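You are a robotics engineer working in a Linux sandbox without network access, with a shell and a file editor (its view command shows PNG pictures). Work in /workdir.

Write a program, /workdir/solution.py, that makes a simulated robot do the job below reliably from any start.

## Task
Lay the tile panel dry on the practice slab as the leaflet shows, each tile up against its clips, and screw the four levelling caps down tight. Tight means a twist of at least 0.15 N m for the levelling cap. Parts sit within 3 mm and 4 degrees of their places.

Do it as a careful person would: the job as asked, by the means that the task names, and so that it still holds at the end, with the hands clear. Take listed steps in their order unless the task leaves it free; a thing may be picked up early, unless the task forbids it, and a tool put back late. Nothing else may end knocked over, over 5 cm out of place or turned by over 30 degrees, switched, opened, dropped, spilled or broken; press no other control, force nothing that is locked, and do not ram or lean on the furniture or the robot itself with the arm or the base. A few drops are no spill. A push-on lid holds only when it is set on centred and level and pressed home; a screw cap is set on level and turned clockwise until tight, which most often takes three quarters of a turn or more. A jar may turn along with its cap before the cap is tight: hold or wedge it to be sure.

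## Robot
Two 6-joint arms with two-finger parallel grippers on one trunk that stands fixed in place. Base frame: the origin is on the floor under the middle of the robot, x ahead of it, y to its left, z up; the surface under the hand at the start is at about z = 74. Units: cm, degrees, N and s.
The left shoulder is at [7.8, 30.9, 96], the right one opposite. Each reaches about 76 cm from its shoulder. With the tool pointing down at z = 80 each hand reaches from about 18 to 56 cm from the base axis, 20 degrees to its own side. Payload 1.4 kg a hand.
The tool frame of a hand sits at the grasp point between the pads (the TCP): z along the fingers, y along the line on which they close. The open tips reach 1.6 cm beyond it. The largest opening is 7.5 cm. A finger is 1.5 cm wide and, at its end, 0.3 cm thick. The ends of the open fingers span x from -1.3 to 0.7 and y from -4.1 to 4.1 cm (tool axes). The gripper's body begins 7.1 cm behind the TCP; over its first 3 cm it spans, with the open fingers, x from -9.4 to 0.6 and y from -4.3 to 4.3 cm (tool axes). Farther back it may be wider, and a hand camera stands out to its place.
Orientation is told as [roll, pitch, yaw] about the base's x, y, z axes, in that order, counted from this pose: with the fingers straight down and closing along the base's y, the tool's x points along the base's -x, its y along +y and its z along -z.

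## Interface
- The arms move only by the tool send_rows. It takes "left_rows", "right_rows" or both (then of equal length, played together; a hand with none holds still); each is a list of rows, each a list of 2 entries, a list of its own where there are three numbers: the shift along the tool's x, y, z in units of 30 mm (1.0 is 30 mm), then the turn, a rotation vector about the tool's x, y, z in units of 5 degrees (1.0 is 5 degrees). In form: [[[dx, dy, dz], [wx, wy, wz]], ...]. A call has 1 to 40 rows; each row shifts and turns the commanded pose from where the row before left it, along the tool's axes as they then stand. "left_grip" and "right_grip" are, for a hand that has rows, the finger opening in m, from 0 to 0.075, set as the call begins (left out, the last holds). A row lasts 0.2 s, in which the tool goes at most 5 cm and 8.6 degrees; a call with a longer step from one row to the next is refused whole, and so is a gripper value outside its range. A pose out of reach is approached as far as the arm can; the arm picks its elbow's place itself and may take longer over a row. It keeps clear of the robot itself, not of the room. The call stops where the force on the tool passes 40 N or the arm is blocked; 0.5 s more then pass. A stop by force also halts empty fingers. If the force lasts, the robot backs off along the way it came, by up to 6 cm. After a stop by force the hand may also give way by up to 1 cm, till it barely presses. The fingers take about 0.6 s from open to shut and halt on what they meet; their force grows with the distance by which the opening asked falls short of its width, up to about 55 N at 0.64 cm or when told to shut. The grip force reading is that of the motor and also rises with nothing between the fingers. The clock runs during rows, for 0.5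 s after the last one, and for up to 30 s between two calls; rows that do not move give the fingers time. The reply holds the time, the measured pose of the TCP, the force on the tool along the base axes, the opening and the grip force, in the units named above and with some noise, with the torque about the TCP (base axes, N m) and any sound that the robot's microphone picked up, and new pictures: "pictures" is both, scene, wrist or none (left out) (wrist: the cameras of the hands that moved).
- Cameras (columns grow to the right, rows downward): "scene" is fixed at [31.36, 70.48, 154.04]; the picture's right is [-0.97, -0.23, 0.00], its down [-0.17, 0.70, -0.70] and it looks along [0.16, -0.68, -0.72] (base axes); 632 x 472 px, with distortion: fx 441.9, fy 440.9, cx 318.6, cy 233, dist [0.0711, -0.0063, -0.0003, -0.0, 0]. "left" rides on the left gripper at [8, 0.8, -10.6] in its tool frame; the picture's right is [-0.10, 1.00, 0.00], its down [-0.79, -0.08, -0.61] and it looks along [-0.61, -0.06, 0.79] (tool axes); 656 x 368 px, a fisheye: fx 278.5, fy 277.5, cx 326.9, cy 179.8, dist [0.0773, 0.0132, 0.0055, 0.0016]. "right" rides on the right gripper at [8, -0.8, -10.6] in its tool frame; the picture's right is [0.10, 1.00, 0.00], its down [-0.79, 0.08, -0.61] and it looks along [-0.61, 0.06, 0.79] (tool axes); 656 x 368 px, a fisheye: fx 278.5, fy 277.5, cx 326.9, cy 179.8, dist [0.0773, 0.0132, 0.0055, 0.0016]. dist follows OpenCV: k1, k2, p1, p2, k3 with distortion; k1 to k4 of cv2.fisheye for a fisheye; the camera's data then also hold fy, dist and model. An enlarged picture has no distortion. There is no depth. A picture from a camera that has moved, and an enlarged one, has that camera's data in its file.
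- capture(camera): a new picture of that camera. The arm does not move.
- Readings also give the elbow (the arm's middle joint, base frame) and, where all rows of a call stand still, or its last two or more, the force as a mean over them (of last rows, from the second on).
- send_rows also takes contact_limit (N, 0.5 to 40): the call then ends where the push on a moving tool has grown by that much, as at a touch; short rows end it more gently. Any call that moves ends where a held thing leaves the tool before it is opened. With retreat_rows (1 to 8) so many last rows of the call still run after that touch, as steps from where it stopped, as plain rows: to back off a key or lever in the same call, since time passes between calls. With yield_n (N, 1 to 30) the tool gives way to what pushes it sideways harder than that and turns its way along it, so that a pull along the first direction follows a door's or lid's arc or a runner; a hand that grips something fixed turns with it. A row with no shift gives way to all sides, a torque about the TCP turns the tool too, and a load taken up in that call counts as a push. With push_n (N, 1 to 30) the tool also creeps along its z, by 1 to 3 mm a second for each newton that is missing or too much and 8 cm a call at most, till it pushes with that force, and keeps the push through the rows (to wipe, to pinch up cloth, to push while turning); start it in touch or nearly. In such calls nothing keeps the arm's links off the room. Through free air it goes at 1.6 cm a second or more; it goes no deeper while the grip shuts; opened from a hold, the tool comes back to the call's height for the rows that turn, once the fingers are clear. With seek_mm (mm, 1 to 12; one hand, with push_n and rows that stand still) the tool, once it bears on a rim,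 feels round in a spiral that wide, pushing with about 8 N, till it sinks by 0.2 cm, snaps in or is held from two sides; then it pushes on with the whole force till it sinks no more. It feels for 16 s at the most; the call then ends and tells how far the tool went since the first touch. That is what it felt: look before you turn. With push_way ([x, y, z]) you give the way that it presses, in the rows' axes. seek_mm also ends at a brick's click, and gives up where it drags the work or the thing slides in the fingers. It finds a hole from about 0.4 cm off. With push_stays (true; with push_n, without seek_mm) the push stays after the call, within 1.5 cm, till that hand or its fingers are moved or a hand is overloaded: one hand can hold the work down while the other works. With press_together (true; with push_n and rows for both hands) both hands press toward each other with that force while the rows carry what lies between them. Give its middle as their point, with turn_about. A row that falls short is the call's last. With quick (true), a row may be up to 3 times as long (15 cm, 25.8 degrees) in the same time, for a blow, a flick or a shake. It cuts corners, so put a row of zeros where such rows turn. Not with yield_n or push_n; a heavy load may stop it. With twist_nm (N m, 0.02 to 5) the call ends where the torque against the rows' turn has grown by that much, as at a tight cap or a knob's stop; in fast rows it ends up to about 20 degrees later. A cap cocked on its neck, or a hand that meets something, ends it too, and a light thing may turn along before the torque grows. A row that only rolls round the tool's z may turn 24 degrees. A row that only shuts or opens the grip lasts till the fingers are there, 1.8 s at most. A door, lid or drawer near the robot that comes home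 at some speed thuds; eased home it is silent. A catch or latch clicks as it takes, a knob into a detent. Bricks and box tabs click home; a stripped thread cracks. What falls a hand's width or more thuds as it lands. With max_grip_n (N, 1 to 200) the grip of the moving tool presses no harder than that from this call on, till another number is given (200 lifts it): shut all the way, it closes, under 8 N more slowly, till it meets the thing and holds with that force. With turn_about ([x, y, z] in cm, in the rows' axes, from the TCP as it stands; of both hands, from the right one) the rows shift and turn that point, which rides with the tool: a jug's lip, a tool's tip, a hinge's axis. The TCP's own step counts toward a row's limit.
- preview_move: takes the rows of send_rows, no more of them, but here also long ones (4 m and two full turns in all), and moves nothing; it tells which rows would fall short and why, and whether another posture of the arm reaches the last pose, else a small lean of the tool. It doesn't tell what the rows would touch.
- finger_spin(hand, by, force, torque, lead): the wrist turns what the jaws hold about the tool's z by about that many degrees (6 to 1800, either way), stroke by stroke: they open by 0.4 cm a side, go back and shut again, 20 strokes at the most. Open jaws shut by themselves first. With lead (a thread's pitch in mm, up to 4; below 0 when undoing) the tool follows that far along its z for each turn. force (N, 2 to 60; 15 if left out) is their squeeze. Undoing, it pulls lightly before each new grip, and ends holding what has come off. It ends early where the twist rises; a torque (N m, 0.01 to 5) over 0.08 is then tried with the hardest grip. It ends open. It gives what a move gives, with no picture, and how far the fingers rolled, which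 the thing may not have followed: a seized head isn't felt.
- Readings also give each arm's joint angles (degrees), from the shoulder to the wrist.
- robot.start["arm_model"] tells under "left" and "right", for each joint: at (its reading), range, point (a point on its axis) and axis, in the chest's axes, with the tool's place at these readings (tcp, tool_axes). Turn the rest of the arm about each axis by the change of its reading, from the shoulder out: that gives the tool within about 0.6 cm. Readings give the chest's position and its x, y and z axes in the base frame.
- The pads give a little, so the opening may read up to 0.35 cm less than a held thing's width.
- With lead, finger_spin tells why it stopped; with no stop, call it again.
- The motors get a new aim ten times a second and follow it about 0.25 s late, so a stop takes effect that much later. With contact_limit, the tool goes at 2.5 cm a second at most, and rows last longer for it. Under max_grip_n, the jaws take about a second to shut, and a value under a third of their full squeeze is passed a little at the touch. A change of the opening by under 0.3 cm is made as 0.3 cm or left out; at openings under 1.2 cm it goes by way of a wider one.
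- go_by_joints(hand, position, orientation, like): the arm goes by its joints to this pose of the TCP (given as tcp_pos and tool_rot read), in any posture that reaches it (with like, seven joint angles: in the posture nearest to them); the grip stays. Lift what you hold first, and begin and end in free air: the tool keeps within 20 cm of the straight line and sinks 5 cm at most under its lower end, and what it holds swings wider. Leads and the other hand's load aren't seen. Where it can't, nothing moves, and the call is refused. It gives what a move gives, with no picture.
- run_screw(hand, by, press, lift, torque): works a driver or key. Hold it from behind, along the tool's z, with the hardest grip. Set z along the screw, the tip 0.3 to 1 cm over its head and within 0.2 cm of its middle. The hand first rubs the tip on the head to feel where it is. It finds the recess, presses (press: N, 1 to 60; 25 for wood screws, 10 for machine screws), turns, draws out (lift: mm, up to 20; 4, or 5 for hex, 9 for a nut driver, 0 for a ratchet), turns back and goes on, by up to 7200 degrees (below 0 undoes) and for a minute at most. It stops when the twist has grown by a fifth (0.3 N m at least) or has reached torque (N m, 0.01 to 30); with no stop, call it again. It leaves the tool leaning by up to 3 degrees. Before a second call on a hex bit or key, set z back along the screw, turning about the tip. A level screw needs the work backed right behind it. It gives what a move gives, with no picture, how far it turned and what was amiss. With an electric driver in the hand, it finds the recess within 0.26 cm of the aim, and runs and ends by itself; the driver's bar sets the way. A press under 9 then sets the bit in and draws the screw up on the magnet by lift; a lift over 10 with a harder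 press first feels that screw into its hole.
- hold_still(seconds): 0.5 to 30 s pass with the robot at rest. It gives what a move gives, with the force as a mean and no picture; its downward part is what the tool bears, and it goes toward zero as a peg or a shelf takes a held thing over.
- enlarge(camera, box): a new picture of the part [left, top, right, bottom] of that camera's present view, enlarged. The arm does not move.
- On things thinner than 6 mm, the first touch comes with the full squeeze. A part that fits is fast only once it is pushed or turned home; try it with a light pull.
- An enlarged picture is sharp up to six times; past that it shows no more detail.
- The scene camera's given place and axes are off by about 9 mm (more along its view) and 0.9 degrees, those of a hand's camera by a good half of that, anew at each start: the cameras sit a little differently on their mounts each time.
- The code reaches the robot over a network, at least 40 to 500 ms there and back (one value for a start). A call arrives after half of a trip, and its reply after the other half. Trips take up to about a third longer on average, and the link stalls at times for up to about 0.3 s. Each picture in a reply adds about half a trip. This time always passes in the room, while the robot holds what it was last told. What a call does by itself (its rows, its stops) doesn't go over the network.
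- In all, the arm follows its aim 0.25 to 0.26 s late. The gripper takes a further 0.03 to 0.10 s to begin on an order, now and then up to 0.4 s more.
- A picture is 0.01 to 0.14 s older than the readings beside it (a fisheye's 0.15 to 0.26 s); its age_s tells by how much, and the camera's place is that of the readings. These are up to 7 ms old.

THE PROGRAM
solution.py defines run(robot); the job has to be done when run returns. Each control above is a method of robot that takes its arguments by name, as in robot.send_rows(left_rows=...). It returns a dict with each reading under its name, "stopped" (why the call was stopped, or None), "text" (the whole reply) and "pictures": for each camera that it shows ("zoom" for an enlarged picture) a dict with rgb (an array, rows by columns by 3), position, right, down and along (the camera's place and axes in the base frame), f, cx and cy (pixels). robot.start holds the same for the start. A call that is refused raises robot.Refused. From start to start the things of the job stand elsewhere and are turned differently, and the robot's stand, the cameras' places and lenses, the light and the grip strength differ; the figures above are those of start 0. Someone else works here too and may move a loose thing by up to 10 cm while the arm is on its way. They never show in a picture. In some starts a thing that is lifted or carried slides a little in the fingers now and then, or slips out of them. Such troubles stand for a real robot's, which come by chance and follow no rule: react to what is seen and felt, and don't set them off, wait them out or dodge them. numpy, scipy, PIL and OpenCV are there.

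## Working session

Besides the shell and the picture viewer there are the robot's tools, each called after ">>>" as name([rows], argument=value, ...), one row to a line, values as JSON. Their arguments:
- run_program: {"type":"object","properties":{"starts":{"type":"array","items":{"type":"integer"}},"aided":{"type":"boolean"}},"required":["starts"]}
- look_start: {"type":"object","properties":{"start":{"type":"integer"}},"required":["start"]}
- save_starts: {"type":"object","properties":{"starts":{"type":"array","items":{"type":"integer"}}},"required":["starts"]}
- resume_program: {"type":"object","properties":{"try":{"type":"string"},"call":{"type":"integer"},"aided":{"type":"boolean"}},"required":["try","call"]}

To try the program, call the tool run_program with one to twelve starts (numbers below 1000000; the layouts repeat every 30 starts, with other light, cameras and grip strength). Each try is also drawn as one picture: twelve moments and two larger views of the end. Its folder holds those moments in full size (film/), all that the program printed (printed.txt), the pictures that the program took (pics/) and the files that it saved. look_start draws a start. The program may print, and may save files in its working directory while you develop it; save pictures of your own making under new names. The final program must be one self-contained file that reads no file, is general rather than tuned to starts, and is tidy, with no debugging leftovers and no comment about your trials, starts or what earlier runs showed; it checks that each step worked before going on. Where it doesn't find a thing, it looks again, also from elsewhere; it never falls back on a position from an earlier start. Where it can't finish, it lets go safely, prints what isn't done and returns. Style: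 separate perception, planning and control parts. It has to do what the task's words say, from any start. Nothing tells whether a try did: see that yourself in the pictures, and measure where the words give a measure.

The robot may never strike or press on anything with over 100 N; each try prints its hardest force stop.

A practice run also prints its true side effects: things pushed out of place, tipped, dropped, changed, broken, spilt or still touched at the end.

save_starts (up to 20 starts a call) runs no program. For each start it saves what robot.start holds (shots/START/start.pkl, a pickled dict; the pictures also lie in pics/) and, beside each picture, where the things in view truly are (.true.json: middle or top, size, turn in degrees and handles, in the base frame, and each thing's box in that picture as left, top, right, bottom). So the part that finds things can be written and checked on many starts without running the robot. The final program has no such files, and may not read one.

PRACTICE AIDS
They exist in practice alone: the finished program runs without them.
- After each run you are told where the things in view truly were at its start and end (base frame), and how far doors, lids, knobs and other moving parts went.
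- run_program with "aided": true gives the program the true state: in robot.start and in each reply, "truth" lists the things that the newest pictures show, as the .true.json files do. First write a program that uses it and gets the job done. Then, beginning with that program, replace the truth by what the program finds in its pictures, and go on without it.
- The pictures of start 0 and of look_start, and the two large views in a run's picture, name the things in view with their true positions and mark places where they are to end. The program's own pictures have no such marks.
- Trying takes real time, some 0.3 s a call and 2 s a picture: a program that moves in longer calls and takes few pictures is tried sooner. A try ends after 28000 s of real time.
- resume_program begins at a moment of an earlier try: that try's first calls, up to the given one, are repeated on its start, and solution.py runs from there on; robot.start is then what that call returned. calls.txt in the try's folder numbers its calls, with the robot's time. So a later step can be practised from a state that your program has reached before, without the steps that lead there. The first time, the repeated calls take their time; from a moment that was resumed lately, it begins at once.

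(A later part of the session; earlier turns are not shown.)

```bash
cd /workdir/dev; cp -r src src_024 2>/dev/null; cat src/90_job*
```

```text
# =============================================================================
# The job
# =============================================================================

MOST_TRIES, MOST_ROUNDS = 16, 4
PUSH_OPENING, HIGHEST_TIGHT_CAP, FALL_RANGE = 6.8, 0.65, 13.0


def tightening_order(cap):
    """A turning cap drags the tiles under it along. Of the two caps on an outer row's
    middle tile, the one that drags it toward its clips comes first."""
    x, y = cap.pose[:2, 3]
    return x, -x * y


class Job:
    """Works through the leaflet's steps, and goes back to whatever is found out of its place."""

    def __init__(self, robot):
        self.hands, self.refused = Hands(robot), robot.Refused
        self.scene, self.steps = self.hands.scene, leaflet_steps()
        self.places = [place for step in self.steps for place in step]
        self.caps = sorted(self.steps[-1], key=tightening_order)

    def attempt(self, action, *arguments, times=1):
        """Carries out an action. Where the robot stops or refuses it, or a fit breaks down,
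        the hands are lifted clear before the next time."""
        for _ in range(times):
            try:
                return action(*arguments)
            except (Stopped, self.refused, np.linalg.LinAlgError):
                print(f"#{REC.n} STOPPED in {action.__name__}:", __import__("sys").exc_info()[1])  # DEV
                self.hands.recover()
        return None

    def get_ready(self, arm):
        if not self.hands.find_slab(arm):
            return False
        self.hands.calibrate(arm)
        self.hands.survey(arm)
        return True

    def loose(self, kind):
        """The loose parts of a kind; if one of them lies on the slab, that one."""
        parts = [part for part in self.scene.parts if part.kind is kind and not part.placed]
        return [part for part in parts if over_slab(part.centre)] or parts

    def route_to(self, place):
        parts = [self.hands.held] if self.hands.held else self.loose(place.kind)
        return best_route(self.hands.arms, parts, self.scene, place) if parts else None

    def next_place(self):
        """The open place of the earliest step; of several, the one that is begun or else the hardest to serve."""
        for step in self.steps:
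            places = [place for place in step if place.part is None]
            if places:
                begun = [place for place in places if place.tries]
                return begun[0] if begun else max(places, key=lambda place: getattr(self.route_to(place), "cost", 0))
        return None

    def find_missing(self):
        """Looks for the parts that are not where they were, and checks what they may have fallen on."""
        while self.scene.missing and self.hands.held is None:
            part = self.scene.missing[-1]
            print(f"#{REC.n} looking for", part.kind.name, part.centre)  # DEV
            point = np.array([*part.centre[:2], 0.0])
            self.hands.search_round(point, part.kind)
            self.scene.missing.remove(part)
            self.review([place for place in self.places if norm(place.pose[:3, 3] - point) < FALL_RANGE])

    def carry(self, route, tries=3):
        """Takes a part along one leg of a route; with no tries at its place, aside.
        Gives the put, or None if that has not worked."""
        hands = self.hands
        if hands.held is None:
            pick = hands.approach(route)
            if pick is None:
                print(f"#{REC.n} {route.place.name}: no pick after the approach", route.part in self.scene.parts)  # DEV
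                return None
            print(f"#{REC.n} {route.place.name}: {pick.arm.hand} {desc(pick.tool)} cost {route.cost:.1f} lean {lean_of(route.part.pose):.0f}")  # DEV
            if not hands.take(route.part, pick):
                return None
            hands.measure_grip(pick.arm)
        return hands.set_down(route, hands.busy[0], tries)

    def push_home(self, place, part, sits):
        """Pushes a tile up to its clips if there is a gap. Gives whether it was pushed.
        Tight caps are loosened for that only if the gap is wide or the tile does not sit."""
        gap, clamps = place.gap(part), [cap for cap in self.caps if cap.tight and cap.borders(place)]
        if gap < (LARGEST_CLAMPED_GAP if sits and clamps else LARGEST_GAP):
            return False
        for cap in clamps:
            self.loosen(cap)
        point = place.pose[:3, 3] + place.outward * (2.5 + gap) - Y_AXIS * np.sign(place.pose[1, 3])
        push = plan_push(self.hands.arms, Terrain(self.scene.parts), point, -place.outward, PUSH_OPENING, (0.3, 0.95))
        print(f"  #{REC.n} push {gap:.2f}", push and (push.arm.hand, desc(push.tool), round(push.cost, 1)))  # DEV
        if push is not None:
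            self.hands.push(push, gap)
            part.pose = place.pose
        return push is not None

    def confirm(self, place, part, from_here=False):
        """Checks that a part sits in its place, and pushes it there if that is all it lacks."""
        sits = self.hands.inspect(place, part, from_here)
        for _ in range(2):
            if sits is None or not self.push_home(place, part, sits):
                break
            sits = self.hands.inspect(place, part, True)
        place.part, part.placed, place.faulty = part if sits else None, bool(sits), False
        if not sits:
            place.rejections, place.disturbed, place.tight = place.rejections + 1, True, False
        if not sits: print(f"#{REC.n} NOT SEATED", place.name, sits)  # DEV
        if sits is None:
            self.scene.lose(part)

    def is_clamped(self, place, part):
        """Whether a part lies about at its place, where it is screwed on or has a cap over it."""
        error = place.error(part)
        if place.kind is CAP:
            return norm(error[:2]) < 1 and error[2] < THREAD_LENGTH - 0.35
        return norm(error[:2]) < 2 and any(cap.part and cap.borders(place) for cap in self.caps)

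    def put_aside(self, parts, place):
        """Carries the first of some loose parts that can be taken to a spare spot, clear of a place and of the
        others that are filled before its own. Gives whether there is such a part."""
        open_places = [other for other in self.places if other.part is None]
        for part in parts:
            own = [other for other in open_places if other.kind is part.kind]
            if own and not any(self.is_clamped(other, part) for other in own):
                needed = [place] + open_places[:open_places.index(own[0])]
                route = Siding(self.hands.arms, part, own[0], self.scene, needed)
                if part is self.hands.held or route.pick() is not None:
                    print(f"#{REC.n} put aside", part.kind.name, part.centre, "for", place.name)  # DEV
                    self.carry(route, 0)
                    return True
        return False

    def clear(self, place, part):
        """Moves a loose part away that would keep another one from a place. Gives whether there is one to move."""
        return self.put_aside([other for other in self.scene.loose_but(part) if place.is_blocked_at(other.skin)], place)

    def get_at(self, place, part):
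        """Deals with a part that can't be taken: looks at it again or, every other time, clears the way to it."""
        print(f"#{REC.n} no pick for", place.name, part.centre, lean_of(part.pose), part.credit)  # DEV
        near = [other for other in self.scene.loose_but(part) if other.distance(part.skin).min() < 1.5]
        if place.tries % 2 == 0 and not self.is_clamped(place, part) and self.put_aside(near, place):
            return
        if norm(place.error(part)[:3]) > 2:
            self.scene.lose(part)
        elif place.rejections < 4:
            self.confirm(place, part)
        else:
            place.part, place.faulty, part.placed = part, True, True

    def serve(self, place):
        """One try at a place."""
        held = self.hands.held
        if held is not None and held.kind is not place.kind:
            self.put_aside([held], place)
        elif (route := self.route_to(place)) is None:
            print(f"#{REC.n} no part for", place.name)  # DEV
            if not self.hands.search_round(place.pose[:3, 3], place.kind):
                place.tries += MOST_TRIES // 3
        elif held is None and place.admits(route.part):
            self.confirm(place, route.part)
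        elif held is None and self.clear(place, route.part):
            return
        elif held is None and (self.is_clamped(place, route.part) or route.pick() is None):
            self.get_at(place, route.part)
        elif (put := self.carry(route)) is not None and put.is_final:
            self.confirm(place, route.part, True)

    def is_hemmed_in(self, place):
        """A clip under a tile, and a tile between two others, can't move and hardly shows."""
        tiles = sum(other.kind.sort == "tile" and other.borders(place) for other in self.places if other.part)
        return tiles >= {"clip": 1, "tile": 2}.get(place.kind.sort, math.inf)

    def review(self, places):
        """Checks that parts still sit in their places."""
        for place in sorted(places, key=lambda place: place.pose[1, 3] * -self.hands.busy[0].side):
            if place.part is not None and not self.is_hemmed_in(place):
                print(f"#{REC.n} review", place.name)  # DEV
                self.attempt(self.confirm, place, place.part, times=3)

    def lay(self):
        """Fills the open places. Gives whether it has filled them all."""
        while True:
            self.attempt(self.find_missing, times=3)
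            place = self.next_place()
            if place is None or place.tries >= MOST_TRIES:
                return place is None
            REC.checkpoint(self)  # DEV
            place.tries += 1
            self.attempt(self.serve, place)
            if place.disturbed and self.hands.held is None and (place.part is not None or place.tries % 3 == 0):
                place.disturbed = False
                self.review([other for other in self.places if other.borders(place)])

    def stroke_for(self, cap):
        return plan_stroke(self.hands.arms, self.scene.parts, cap.pose[:3, 3])

    def loosen(self, cap):
        if (stroke := self.stroke_for(cap)) is not None:
            print(f"#{REC.n} loosen", cap.name)  # DEV
            cap.tight = False
            self.hands.unscrew(stroke, cap.part)

    def tighten(self, cap):
        """Screws a cap tight and checks that it is down on the tiles.
        One that has jammed higher up, as a look from elsewhere bears out, is freed."""
        if (stroke := self.stroke_for(cap)) is None:
            return
        print(f"#{REC.n} tighten {cap.name}: {stroke.arm.hand} {stroke.angle} {desc(stroke.tool)} cost {stroke.cost:.1f} h {stroke.height_of(cap.part):.2f}")  # DEV
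        tight = self.attempt(self.hands.screw, stroke, cap.part)
        for from_here in (True, False):
            self.confirm(cap, cap.part, from_here)
            cap.tight = bool(tight and cap.part)
            if not cap.tight or stroke.height_of(cap.part) < HIGHEST_TIGHT_CAP:
                return
        self.loosen(cap)

    def tighten_all(self):
        for cap in self.caps * 3:
            if cap.part is not None and not cap.tight:
                REC.checkpoint(self)  # DEV
                self.attempt(self.tighten, cap)

    def undone(self):
        return [place for place in self.places if place.part is None or (place.kind is CAP and not place.tight)]

    def work(self):
        """Setting the caps on may jolt the outer tiles and tightening may drag them, so a review follows each."""
        for _ in range(MOST_ROUNDS):
            if not self.undone() or not self.lay():
                break
            REC.checkpoint(self)  # DEV
            self.review([place for place in self.places if place.outward is not None])
            if self.lay():
                self.tighten_all()
                REC.checkpoint(self)  # DEV
                self.review([place for place in self.places if place.kind is not CAP])

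    def finish(self):
        """Empties the hand, tightens any cap that has been left loose, and tells what has not been done."""
        if self.hands.held is not None:
            self.attempt(self.hands.let_go)
        self.tighten_all()
        for arm in list(self.hands.busy):
            self.attempt(self.hands.park, arm, times=3)
        faults = [place.name + (" is not tight" if place.part else " is not in place") for place in self.undone()]
        faults += [place.name + " does not seem to sit well" for place in self.places if place.faulty]
        print("Not done: " + "; ".join(faults) + "." if faults else "The panel is laid and its caps are tight.")


def run(robot):
    job = Job(robot)
    if all(job.attempt(job.get_ready, arm, times=3) for arm in job.hands.arms):
        job.work()
    job.finish()
```

```bash
cd /workdir/dev; cat src/55_scene.py src/50_search.py
```

```text
WORK_AREA = np.array([(-22.5, -58.0), (23.0, 56.0)])
FARTHEST_SIGHT, FARTHEST_CHECK = 48.0, 33.0
FOUND = []  # DEV
RESTING_TURNS = {"tile": [(0, 0, 0)], "trim": [(0, 0, 0), (90, 0, 0)]}
LEANING_TURNS = {"tile": [(0, roll, 0) for roll in (25, -25, 48, -48, 72, -72)] + [(22, 0, 0), (-22, 0, 0)],
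                 "trim": [(45, 0, 0), (-45, 0, 0)]}
COMPASS = np.array(ring(1.0, 0.0))[:, :2]
SURE_CREDIT = 0.75


def colour_match(part, look, others, glare=False):
    """How well the colours suit the part where it should show, and the share of it that shows."""
    points, normals = part.kind.shape.skin
    points = apply(part.pose, points)
    facing = (unit(look.eye[:3, 3] - points) * (normals @ part.pose[:3, :3].T)).sum(axis=1)
    points, facing = points[facing > 0], facing[facing > 0]
    view, seen = look.views[0], look.in_camera(points)
    weights = facing * (view.shows(seen) & ~look.hidden(points, others))
    alike = likeness(part.kind.colours + part.kind.glare * glare, view.colours(view.project(seen)[None])[0])
    return float(alike @ weights / max(weights.sum(), 1e-6)), float(weights.sum() / facing.sum())


def sight_spread(look, point, across, along, turns):
    """A spread that is widest along the line of sight to a point."""
    sight = unit(point - look.eye[:3, 3])
    spread = spread_of(across, turns)
    spread[:3, :3] += np.outer(sight, sight) * along ** 2
    return spread


def leant(kind, guess, leans):
    """A pose turned about the part's middle by each of some rotation vectors, in the part's axes."""
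    return [guess @ turned_about(np.eye(4), lean, kind.shape.centre) for lean in leans]


def flat_guesses(kind, look):
    """Poses at which a tile or a trim may lie, from where its colour fills an oblong of its size.
    For each such patch the level poses come first, then the leaning ones."""
    half = kind.shape.corners.max(axis=0)
    low = np.maximum(WORK_AREA[0] - 5, look.eye[:2, 3] - 36)
    high = np.minimum(WORK_AREA[1], look.eye[:2, 3] + 36)
    top = TopView(look, low, high, BOARD_Z + min(half[2], 0.5 + half[:2].min() / 5), 0.3)
    alike, scores = likeness(kind.colours, top.colours), []
    yaws = np.arange(0, 180, 9 if kind.sort == "tile" else 4)
    for yaw in yaws:
        inside, share = top.mean(alike, half[:2], yaw)
        around, _ = top.mean(alike, half[:2] + 1.2, yaw, hole=tuple(half[:2] + 0.5))
        scores.append((inside - 0.8 * around) * np.minimum(share / 0.6, 1))
    for guess in top.peaks(scores, yaws, 1.2, 0.25, 8):
        guess[2, 3], sight = BOARD_Z, guess[:3, 3] - look.eye[:3, 3]
        rises = (1.0, 2.0) if over_slab(guess[:3, 3], 1.0) else (0.0, -1.2)
        poses = [shifted(guess, sight * rise / sight[2]) for rise in rises]
        level = [p for upright in poses for p in leant(kind, upright, RESTING_TURNS[kind.sort])]
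        leaning = leant(kind, shifted(poses[0], sight * 0.7 / sight[2]), LEANING_TURNS[kind.sort])
        yield ([(p, sight_spread(look, p[:3, 3], 0.4, 0.8, turns)) for p in level for turns in ((2, 2, 3), (9, 9, 4))],
               [(p, sight_spread(look, p[:3, 3], 0.6, 1.2, (9, 9, 5))) for p in leaning])


@functools.cache
def attitudes(kind):
    """Rotations in which a clip or a cap may rest, with a penalty for the less common ones."""
    spins = np.arange(0, 180, 15) if kind is CLIP else [0]
    leans = (0, 18, 34, 65, 90, 110) if kind is CLIP else (0, 18, 36, 65, 99, 180)
    rows = [(turn(UP * way) @ turn(X_AXIS * lean) @ turn(UP * spin), 0.04 * (lean > 0) + 0.03 * (lean > 40))
            for lean in leans for way in (range(0, 360, 20) if lean % 180 else [0]) for spin in spins]
    return columns(rows)


def blobs(kind, look, known):
    """The sight lines of each patch of a kind's colour that no known part explains."""
    view = look.views[0]
    pixels = np.argwhere(ndimage.binary_opening(likeness(kind.colours, view.image) > 0.4))[:, ::-1]
    rays = view.rays(pixels) @ look.eye[:3, :3].T
    ranges = (BOARD_Z - look.eye[2, 3]) / np.minimum(rays[:, 2], -1e-3)
    points = look.eye[:3, 3] + rays * ranges[:, None]
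    on_bench = ((points[:, :2] > WORK_AREA[0]) & (points[:, :2] < WORK_AREA[1] + 3)).all(axis=1)
    fresh = on_bench & (ranges < FARTHEST_SIGHT)
    fresh[fresh] = ~look.hidden(points[fresh] + 3 * rays[fresh], known)
    mask = np.zeros(view.image.shape[:2], bool)
    mask[pixels[fresh, 1], pixels[fresh, 0]] = True
    labels = ndimage.label(mask)[0][pixels[:, 1], pixels[:, 0]]
    areas = np.bincount(labels, (ranges / view.focal[0]) ** 2)
    for label in np.flatnonzero((areas > 4) & (areas < 45)):
        patch = rays[labels == label]
        if label and areas[label] < 19:
            yield patch
        if label and areas[label] > 15:
            along = (patch - patch.mean(axis=0)) @ np.linalg.svd(patch - patch.mean(axis=0), full_matrices=False)[2][0]
            yield from np.array_split(patch[np.argsort(along)], max(2, round(areas[label] / 12)))


def lump_guesses(kind, look, known):
    """Poses at which a clip or a cap may rest, from how well their outlines suit a patch of colour."""
    rotations, penalties = attitudes(kind)
    corners = (kind.shape.corners - kind.shape.centre) @ rotations.transpose(0, 2, 1)
    for rays in blobs(kind, look, known):
        sight = unit(rays.mean(axis=0))
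        plane = np.linalg.svd(sight[None])[2][1:]
        rough = (BOARD_Z + 1.0 - look.eye[2, 3]) / sight[2]
        patch = (rays @ plane.T / (rays @ sight)[:, None] @ COMPASS.T).max(axis=0) + 0.3 / look.views[0].focal[0]
        outlines = (corners @ plane.T / (1 + corners @ sight / rough)[..., None] @ COMPASS.T).max(axis=1)
        sizes = np.clip(outlines.mean(axis=1) / patch.mean(), rough - 2.5, rough + 2.5)
        misfits = patch * sizes[:, None] - outlines
        shifts = misfits @ COMPASS / (len(COMPASS) / 2)
        costs = np.sqrt(((misfits - shifts @ COMPASS.T) ** 2).mean(axis=1)) + penalties + 0.02 * np.abs(sizes - rough)
        upright, lying = np.flatnonzero(penalties == 0), np.flatnonzero(rotations[:, 2, 2] < 0.1)
        guesses = []
        for i in dict.fromkeys([*upright[np.argsort(costs[upright])[:2]], *np.argsort(costs)[:4],
                                *lying[np.argsort(costs[lying])[:2]]]):
            centre = look.eye[:3, 3] + sight * sizes[i] + shifts[i] @ plane
            turns = (7, 7, 7) if penalties[i] else (2, 2, 7)
            guesses.append((pose(centre - rotations[i] @ kind.shape.centre, rotations[i]),
                            sight_spread(look, centre, 0.2, 0.8, turns)))
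        yield guesses, []


def unrest(part, others):
    """A penalty for a pose in which a part can hardly be at rest: afloat, sunk in or out of balance."""
    points = apply(part.pose, np.r_[part.kind.shape.skin[0], part.kind.shape.corners])
    lean, near = lean_of(part.pose), [other for other in others if norm(other.centre - part.centre) < 12]
    props = np.min([thing.distance(points) for thing in [Part(SLAB, np.eye(4)), *near]], axis=0)
    if over_slab(points).any() or props.min() < 0.3:
        gaps = np.minimum(props, np.maximum(points[:, 2] - BOARD_Z, np.minimum(points[:, 2] - TABLE_Z, 0)))
        borne = points[gaps < max(gaps.min(), 0) + 0.4] - part.centre
        fault = abs(gaps.min()) + max(-(borne[:, :2] @ COMPASS.T).max(axis=0).min(), 0) / 2
    else:
        fault = min(abs(points[:, 2].min() - level) for level in ((TABLE_Z,) if 8 < lean < 50 else (TABLE_Z, BOARD_Z)))
    unusual = lean > 8 or points[:, 2].min() < (TABLE_Z + BOARD_Z) / 2
    on_edge = part.kind is TRIM and 0.35 < abs(part.pose[2, 1]) < 0.94
    return 0.04 * unusual + 0.1 * on_edge + min(0.25 * max(0.0, fault - 0.3) ** 2, 0.3)


def settle(part):
    """Refines the pose of a part that seems to lie flat on something by taking it that it does."""
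    axes = part.pose[:3, :3].T * np.sign(part.pose[2, :3])[:, None]
    lean = turn_between(axes[axes[:, 2].argmax()], UP)
    if norm(lean) > 5:
        return
    corners = apply(turned_about(part.pose, lean, part.centre), part.kind.shape.corners)
    levels = (0.0, TILE_THICKNESS) if over_slab(part.centre) else (TABLE_Z, BOARD_Z)
    drop = min(np.array(levels) - corners[:, 2].min(), key=abs)
    spread = spread_at(part.spread, part.centre - part.pose[:3, 3])
    gain = spread[:, 2:5] @ np.linalg.inv(spread[2:5, 2:5] + np.diag([0.15 + max(0.0, abs(drop) - 0.5), 0.4, 0.4]) ** 2)
    twist = gain @ (drop, *lean[:2])
    part.pose = shifted(turned_about(part.pose, twist[3:], part.centre), twist[:3])


def find_in_hand(kind, guess, look, others):
    """The pose of a held part, if it shows, and whether the part has slid from where it was thought to be.
    The pads leave it little room but to shift and turn between them; the plainest account that fits is taken."""
    usual = (1.0, 0.8, 1.0) if kind is TRIM else (1.5, 3.0, 1.5)
    turned = (1.5, 12, 1.5) if kind.sort in ("trim", "tile") else (8, 15, 5)
    fits = []
    for shifts, turns in ((0.2, 0.09, 0.15), usual), ((0.6, 0.12, 0.5), usual), ((0.7, 0.12, 0.7), turned):
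        spread = spread_at(spread_of(shifts, turns, look.tool[:3, :3]), guess[:3, 3] - look.tool[:3, 3])
        fit = fit_shape(kind, guess, spread, look, others)
        if not fits or fit.holds(max(fits[-1].agreement + 0.1, 0.62), 0.2):
            fits.append(fit)
        if fits[-1].agreement > 0.82:
            break
    return fits[-1].pose if fits[-1].holds(0.6, 0.2) else None, len(fits) > 1


def overlap(one, other):
    least_apart = 0.8 if TRIM in (one.kind, other.kind) else 2.0
    return other.distance(one.skin).min() < -0.45 or norm(one.centre - other.centre) < least_apart


@dataclass
class Letdown:
    """A try at a part that has come to nothing: where the part seemed to be, and how which hand went for it."""
    kind: Kind
    centre: np.ndarray
    hand: str
    tool: np.ndarray


class Scene:
    """The parts, as far as they have been seen, and those that are not where they were thought to be."""

    def __init__(self):
        self.parts, self.missing, self.letdowns = [], [], []

    def others(self, part):
        return [other for other in self.parts if other is not part]

    def loose_but(self, part):
        return [other for other in self.others(part) if not other.placed]

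    def lose(self, part):
        self.parts = self.others(part)
        self.missing = [other for other in self.missing if other is not part] + [part]

    def note_letdown(self, part, hand, tool):
        self.letdowns.append(Letdown(part.kind, part.centre, hand, tool))

    def letdowns_at(self, part):
        return [letdown for letdown in self.letdowns
                if letdown.kind is part.kind and norm(letdown.centre - part.centre) < 1.5]

    def standing(self, part):
        """How far a part is believed in: by its looks, less the tries at it that came to nothing."""
        return 2.0 if part.placed else part.credit - 0.05 * len(self.letdowns_at(part))

    def lacking(self, standing=-math.inf):
        return [kind for kind, count in STOCK.items()
                if sum(part.kind is kind and self.standing(part) >= standing for part in self.parts) < count]

    @staticmethod
    def judge(kind, guess, spread, look, others, least_shown=0.35, scope=1.0, glare=True):
        """Fits a part. Its credit tells how well edges and colours bear it out; it has none if too little shows."""
        fit = fit_shape(kind, guess, spread, look, others, scope)
        part = Part(kind, fit.pose, fit.spread)
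        colour, shown = colour_match(part, look, others, glare)
        part.credit = fit.agreement * min(1.0, 0.3 + colour) * (min(fit.seen, shown) > least_shown)
        return part

    def _best_of(self, kind, guesses, look, others):
        """The best of the parts fitted from some guesses. What is seen from afar counts for less."""
        trials = [self.judge(kind, guess, spread, look, others, 0.55, glare=False) for guess, spread in guesses]
        for trial in trials:
            trial.credit -= unrest(trial, others) + 0.012 * max(norm(trial.centre - look.eye[:3, 3]) - 30, 0)
        return max(trials, key=lambda trial: trial.credit)

    def _take_up(self, found):
        """Takes up a part that has been found, unless one that is believed in more lies there.
        With its kind complete, it has to be clearly better than the most doubtful one, which it replaces."""
        rivals = [part for part in self.parts if overlap(found, part)]
        if any(found.credit <= self.standing(part) + 0.2 * (part.kind is not found.kind) for part in rivals):
            return
        part = next((part for part in rivals if part.kind is found.kind), found)
        fellows = [other for other in self.parts if other.kind is found.kind and other not in rivals]
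        if len(fellows) >= STOCK[found.kind]:
            rivals.append(min(fellows, key=self.standing))
            if self.standing(found) < self.standing(rivals[-1]) + 0.12:
                return
        part.pose, part.spread, part.credit = found.pose, found.spread, found.credit
        self.parts = [other for other in self.parts if other not in rivals] + [part]
        settle(part)

    def search(self, kind, look, thorough=False):
        """Takes up the parts of a kind that show and are not known yet, or not for sure.
        A thorough search also reckons with unlikely poses."""
        def known():
            return [part for part in self.parts if part.kind is not kind or self.standing(part) >= SURE_CREDIT]

        lumpy = kind in (CLIP, CAP)
        for likely, unlikely in lump_guesses(kind, look, known()) if lumpy else flat_guesses(kind, look):
            others = known()
            if any(overlap(Part(kind, likely[0][0]), part) for part in others if part.kind is kind):
                continue
            best = self._best_of(kind, likely, look, others)
            if thorough and unlikely and best.credit < 0.85 and colour_match(best, look, others)[0] > 0.5:
                best = max(best, self._best_of(kind, unlikely, look, others), key=lambda trial: trial.credit)
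            far_edge = WORK_AREA[1] if lumpy else (BACK_OF_BENCH - 1.0, WORK_AREA[1, 1])
            FOUND.append(best)  # DEV
            on_bench = (best.centre[:2] > WORK_AREA[0]).all() and (best.centre[:2] < far_edge).all()
            if on_bench and best.credit > (0.4 if lumpy else 0.6):
                self._take_up(best)

    def measure(self, part, starts, looks, least_shown):
        """Fits a part to some looks together. Each start is a guess, its spread and the share of that to be
        searched; a later one has to fit clearly better. Gives the best fit and its credit in each look."""
        others, best, best_credits, best_score = self.others(part), None, None, -math.inf
        for guess, spread, scope in starts:
            trial, credits = Part(part.kind, guess, spread), []
            for look in looks:
                widened = trial.spread + spread_of(0.03, 0.2)
                step = self.judge(part.kind, trial.pose, widened, look, others, least_shown, scope)
                credits.append(step.credit)
                trial = step if step.credit > 0.6 else trial
            score = np.mean(np.square(credits)) - unrest(trial, others)
            if score > best_score + 0.07:
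                best, best_credits, best_score = trial, credits, score
            if best_score > 0.66:
                break
        return best, best_credits

    def recheck(self, part, look):
        """Measures a known part again, if the look shows it well enough. Gives False if it is plainly gone."""
        others = self.others(part)
        colour, shown = colour_match(part, look, others)
        if norm(part.centre - look.eye[:3, 3]) > FARTHEST_CHECK or shown < 0.45:
            return True
        starts = [(part.pose, part.spread + spread, 1.0) for spread in (spread_of(0.14, 0.8), spread_of(0.5, 5.0))]
        trial, (credit,) = self.measure(part, starts, [look], 0.2)
        credit -= unrest(trial, others)
        if credit > min(SURE_CREDIT, part.credit) - 0.08:
            part.pose, part.spread = trial.pose, trial.spread
            settle(part)
        part.credit += (credit - part.credit) * 0.6
        return part.credit > 0.3 and (credit > 0.4 or colour > 0.45)

    def refine(self, part, guess, level, looks):
        """Measures a part by some close looks, searching ever farther from a guess. With several looks,
        or if it has sat in its place, a pose in which it lies level is tried first.
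        Gives the credits of the looks that show it."""
        starts = [(*level, 0.3)] * (len(looks) > 1 or part.placed)
        starts += [(guess, spread_of(0.25, 2.5), scope) for scope in (0.3, 1.0)]
        rolls = [X_AXIS * roll for roll in ((0, 45, -45, 90) if part.kind is TRIM else (0,))]
        starts += [(leaning, spread_of(0.5, 5.0), 1.0) for leaning in leant(part.kind, guess, rolls)]
        trial, credits = self.measure(part, starts, looks, 0.25)
        if max(credits) > 0.6:
            part.pose, part.spread = trial.pose, trial.spread
        return [credit for credit in credits if credit > 0.6]

    def is_gone(self, part, look):
        """Whether a look plainly shows other colours where a part should be."""
        colour, shown = colour_match(part, look, self.others(part), glare=True)
        return shown > 0.3 and colour < 0.4

    def update(self, look, sought=None):
        """Measures the loose parts in view, and searches for what is gone, lacking or in doubt,
        and thoroughly for a kind that is sought."""
        for part in [part for part in self.parts if not part.placed and not self.recheck(part, look)]:
            self.lose(part)
        for kind in STOCK:
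            if kind is sought or kind in self.lacking(SURE_CREDIT):
                self.search(kind, look, kind is sought)


# =============================================================================
# Perception: finding the slab and the parts in a picture
# =============================================================================

LOWEST_EYE = 4.6


class TopView:
    """A picture redrawn as seen from above on a level plane; rows run along x, columns along y."""

    def __init__(self, look, low, high, z, cell):
        self.low, self.cell, self.z = np.asarray(low, float), cell, z
        xs, ys = (np.arange(a, b, cell) for a, b in zip(low, high))
        points = np.stack(np.meshgrid(xs, ys, [z], indexing="ij"), -1)[:, :, 0]
        self.colours = look.views[0].colours(look.views[0].project(look.in_camera(points)))
        coarse = points[1::3, 1::3]
        seen = np.float32(look.sees(coarse.reshape(-1, 3)).reshape(coarse.shape[:2]))
        self.seen = cv2.resize(seen, points.shape[1::-1], interpolation=cv2.INTER_NEAREST)

    def mean(self, values, half, yaw, centre=(0.0, 0.0), hole=None):
        """At each cell the mean of the values over a turned oblong, and the share of it that is seen."""
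        reach = math.ceil((math.hypot(*half) + math.hypot(*centre)) / self.cell)
        cells = np.stack(np.mgrid[-reach:reach + 1, -reach:reach + 1], -1) * self.cell
        local = np.abs(cells @ turn(UP * yaw)[:2, :2] - centre)
        kernel = np.float32((local <= half).all(axis=-1) & ((local > hole).any(axis=-1) if hole else True))
        kernel /= kernel.sum()
        share = cv2.filter2D(self.seen, -1, kernel, borderType=cv2.BORDER_CONSTANT)
        total = cv2.filter2D(np.float32(values) * self.seen, -1, kernel, borderType=cv2.BORDER_CONSTANT)
        return total / np.maximum(share, 0.02), share

    def peaks(self, scores, yaws, apart, least, count):
        """The best places, as flat poses, from one map of scores for each yaw."""
        best, turned = np.max(scores, axis=0), np.argmax(scores, axis=0)
        tops = np.argwhere((best == ndimage.maximum_filter(best, round(apart / self.cell) * 2 + 1)) & (best > least))
        tops = sorted(map(tuple, tops), key=lambda cell: -best[cell])[:count]
        return [flat_pose((*(self.low + np.array(cell) * self.cell), self.z), yaws[turned[cell]]) for cell in tops]


def slab_guesses(look):
    """Where a bright, even oblong of the slab's size shows; the look is in the base's axes."""
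    top = TopView(look, (15, -50), (85, 50), 0.0, 0.6)
    bright = np.log(top.colours[..., 2] + 0.1)
    yaws, scores = np.arange(-24, 25, 4), []
    inner, outer = np.array(SLAB_HALF) - 0.5, np.array(SLAB_HALF) + 2.0
    for yaw in yaws:
        inside, share = top.mean(bright, inner, yaw)
        scatter = np.sqrt(np.maximum(top.mean(bright ** 2, inner, yaw)[0] - inside ** 2, 0))
        around, _ = top.mean(bright, outer, yaw, hole=SLAB_HALF)
        scores.append((inside - around - scatter) * np.minimum(share / 0.6, 1))
    return top.peaks(scores, yaws, 3.0, 0.05, 3)


def slab_grey(picture, look, slab):
    """The colour of the slab's top in a picture."""
    across, along = np.meshgrid(np.linspace(-7, 7, 15), np.linspace(-13, 13, 27))
    points = apply(slab, np.stack([across.ravel(), along.ravel(), np.zeros(across.size)], 1))
    pixels = look.views[0].project(look.in_camera(points[look.sees(points)])).round().astype(int)
    return np.median(picture["rgb"][pixels[:, 1], pixels[:, 0]], axis=0) if len(pixels) > 30 else None


class Eye:
    """A hand's camera with what has been learnt about it and its arm."""

    def __init__(self, linkage, picture, tool_as_read):
        axes = np.stack([picture["right"], picture["down"], picture["along"]], 1)
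        camera = pose(picture["position"], Rotation.from_matrix(axes).as_matrix())
        self.calibration = Calibration(linkage, inverse(tool_as_read) @ camera)
        self.grey, self.knows_slab = np.full(3, 170.0), False
        self.joints = self.slack = None

    def look(self, pictures, joints, slack, opening):
        self.joints, self.slack = joints, slack
        return self._update(Look([View(picture, self.grey) for picture in pictures], None, None, opening))

    def _update(self, look):
        look.tool = self.calibration.tool(self.joints, self.slack)
        look.eye = look.tool @ self.calibration.camera()
        return look

    def find_slab(self, picture, joints, slack, opening):
        """Searches the picture for the slab and, if it is there, makes it the work frame."""
        calibration, fits = self.calibration, []
        look = self.look([picture], joints, slack, opening)
        for guess in slab_guesses(look):
            grey = slab_grey(picture, look, guess)
            if grey is not None:
                trial = Look([View(picture, grey)], look.eye, look.tool, opening)
                fit = fit_shape(SLAB, guess, spread_of(1.2, 3.0), trial)
                fits.append((fit_shape(SLAB, fit.pose, spread_of(0.4, 1.0), trial), grey))
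        fits = [(fit, grey) for fit, grey in fits if fit.holds(0.7, 0.45)]
        if not fits:
            return
        fit, self.grey = max(fits, key=lambda pair: pair[0].agreement * pair[0].seen)
        base, seen_at = calibration.base, inverse(look.eye) @ fit.pose
        calibration.base = inverse(flat_pose((*fit.pose[:2, 3], 0.0), yaw_of(fit.pose))) @ base
        look = self.look([picture], joints, slack, opening)
        self.knows_slab = self.learn_from_slab(look, (), look.eye @ seen_at)
        if not self.knows_slab:
            calibration.base = base

    def learn_from_slab(self, look, parts, found=None):
        """Corrects the calibration, and the look with it, by where the slab shows.
        Seen at a grazing angle, the slab's bevelled rims would mislead."""
        calibration = self.calibration
        if look.eye[2, 3] < max(LOWEST_EYE, 0.15 * norm(look.eye[:2, 3])):
            self.last = None  # DEV
            return False

        def shows(state):
            return look.eye @ inverse(calibration.tool(self.joints, self.slack, state) @ calibration.camera(state))

        def measure(guess, spread):
            if found is not None:
                guess, spread = found, spread_of(0.3, 1.0)
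            fit = fit_shape(SLAB, guess, spread, look, parts)
            if fit.seen > 0.08 and fit.agreement < 0.85:
                wider = fit_shape(SLAB, guess, spread + spread_of(0.3, 0.5), look, parts)
                if wider.agreement > fit.agreement + 0.1:
                    fit = wider
            return fit if fit.holds(0.6, 0.08) else None

        doubt = spread_of(0.02, 0.04)
        fit = calibration.learn(shows, measure, doubt)
        self.last = fit  # DEV
        if fit is not None:
            look.eye = inverse(fit.pose) @ look.eye
            look.tool = look.eye @ inverse(calibration.camera())
        return fit is not None

    def learn_from_fingers(self, look):
        """Corrects the camera's seat by where the open fingers show."""
        def measure(guess, spread):
            fingers = open_fingers(look.opening)
            fits = [fit_shape(fingers, shifted(guess, look.eye[:3, 2] * depth), spread, look, None)
                    for depth in (0.0, -1.0, 1.0)]
            fit = max(fits, key=lambda fit: fit.agreement)
            return fit if fit.holds(0.85) else None

        fit = self.calibration.learn(lambda state: look.eye @ inverse(self.calibration.camera(state)), measure,
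                                     spread_of(0.01, 0.05))
        self.last = fit  # DEV
        self._update(look)
        return fit is not None
```

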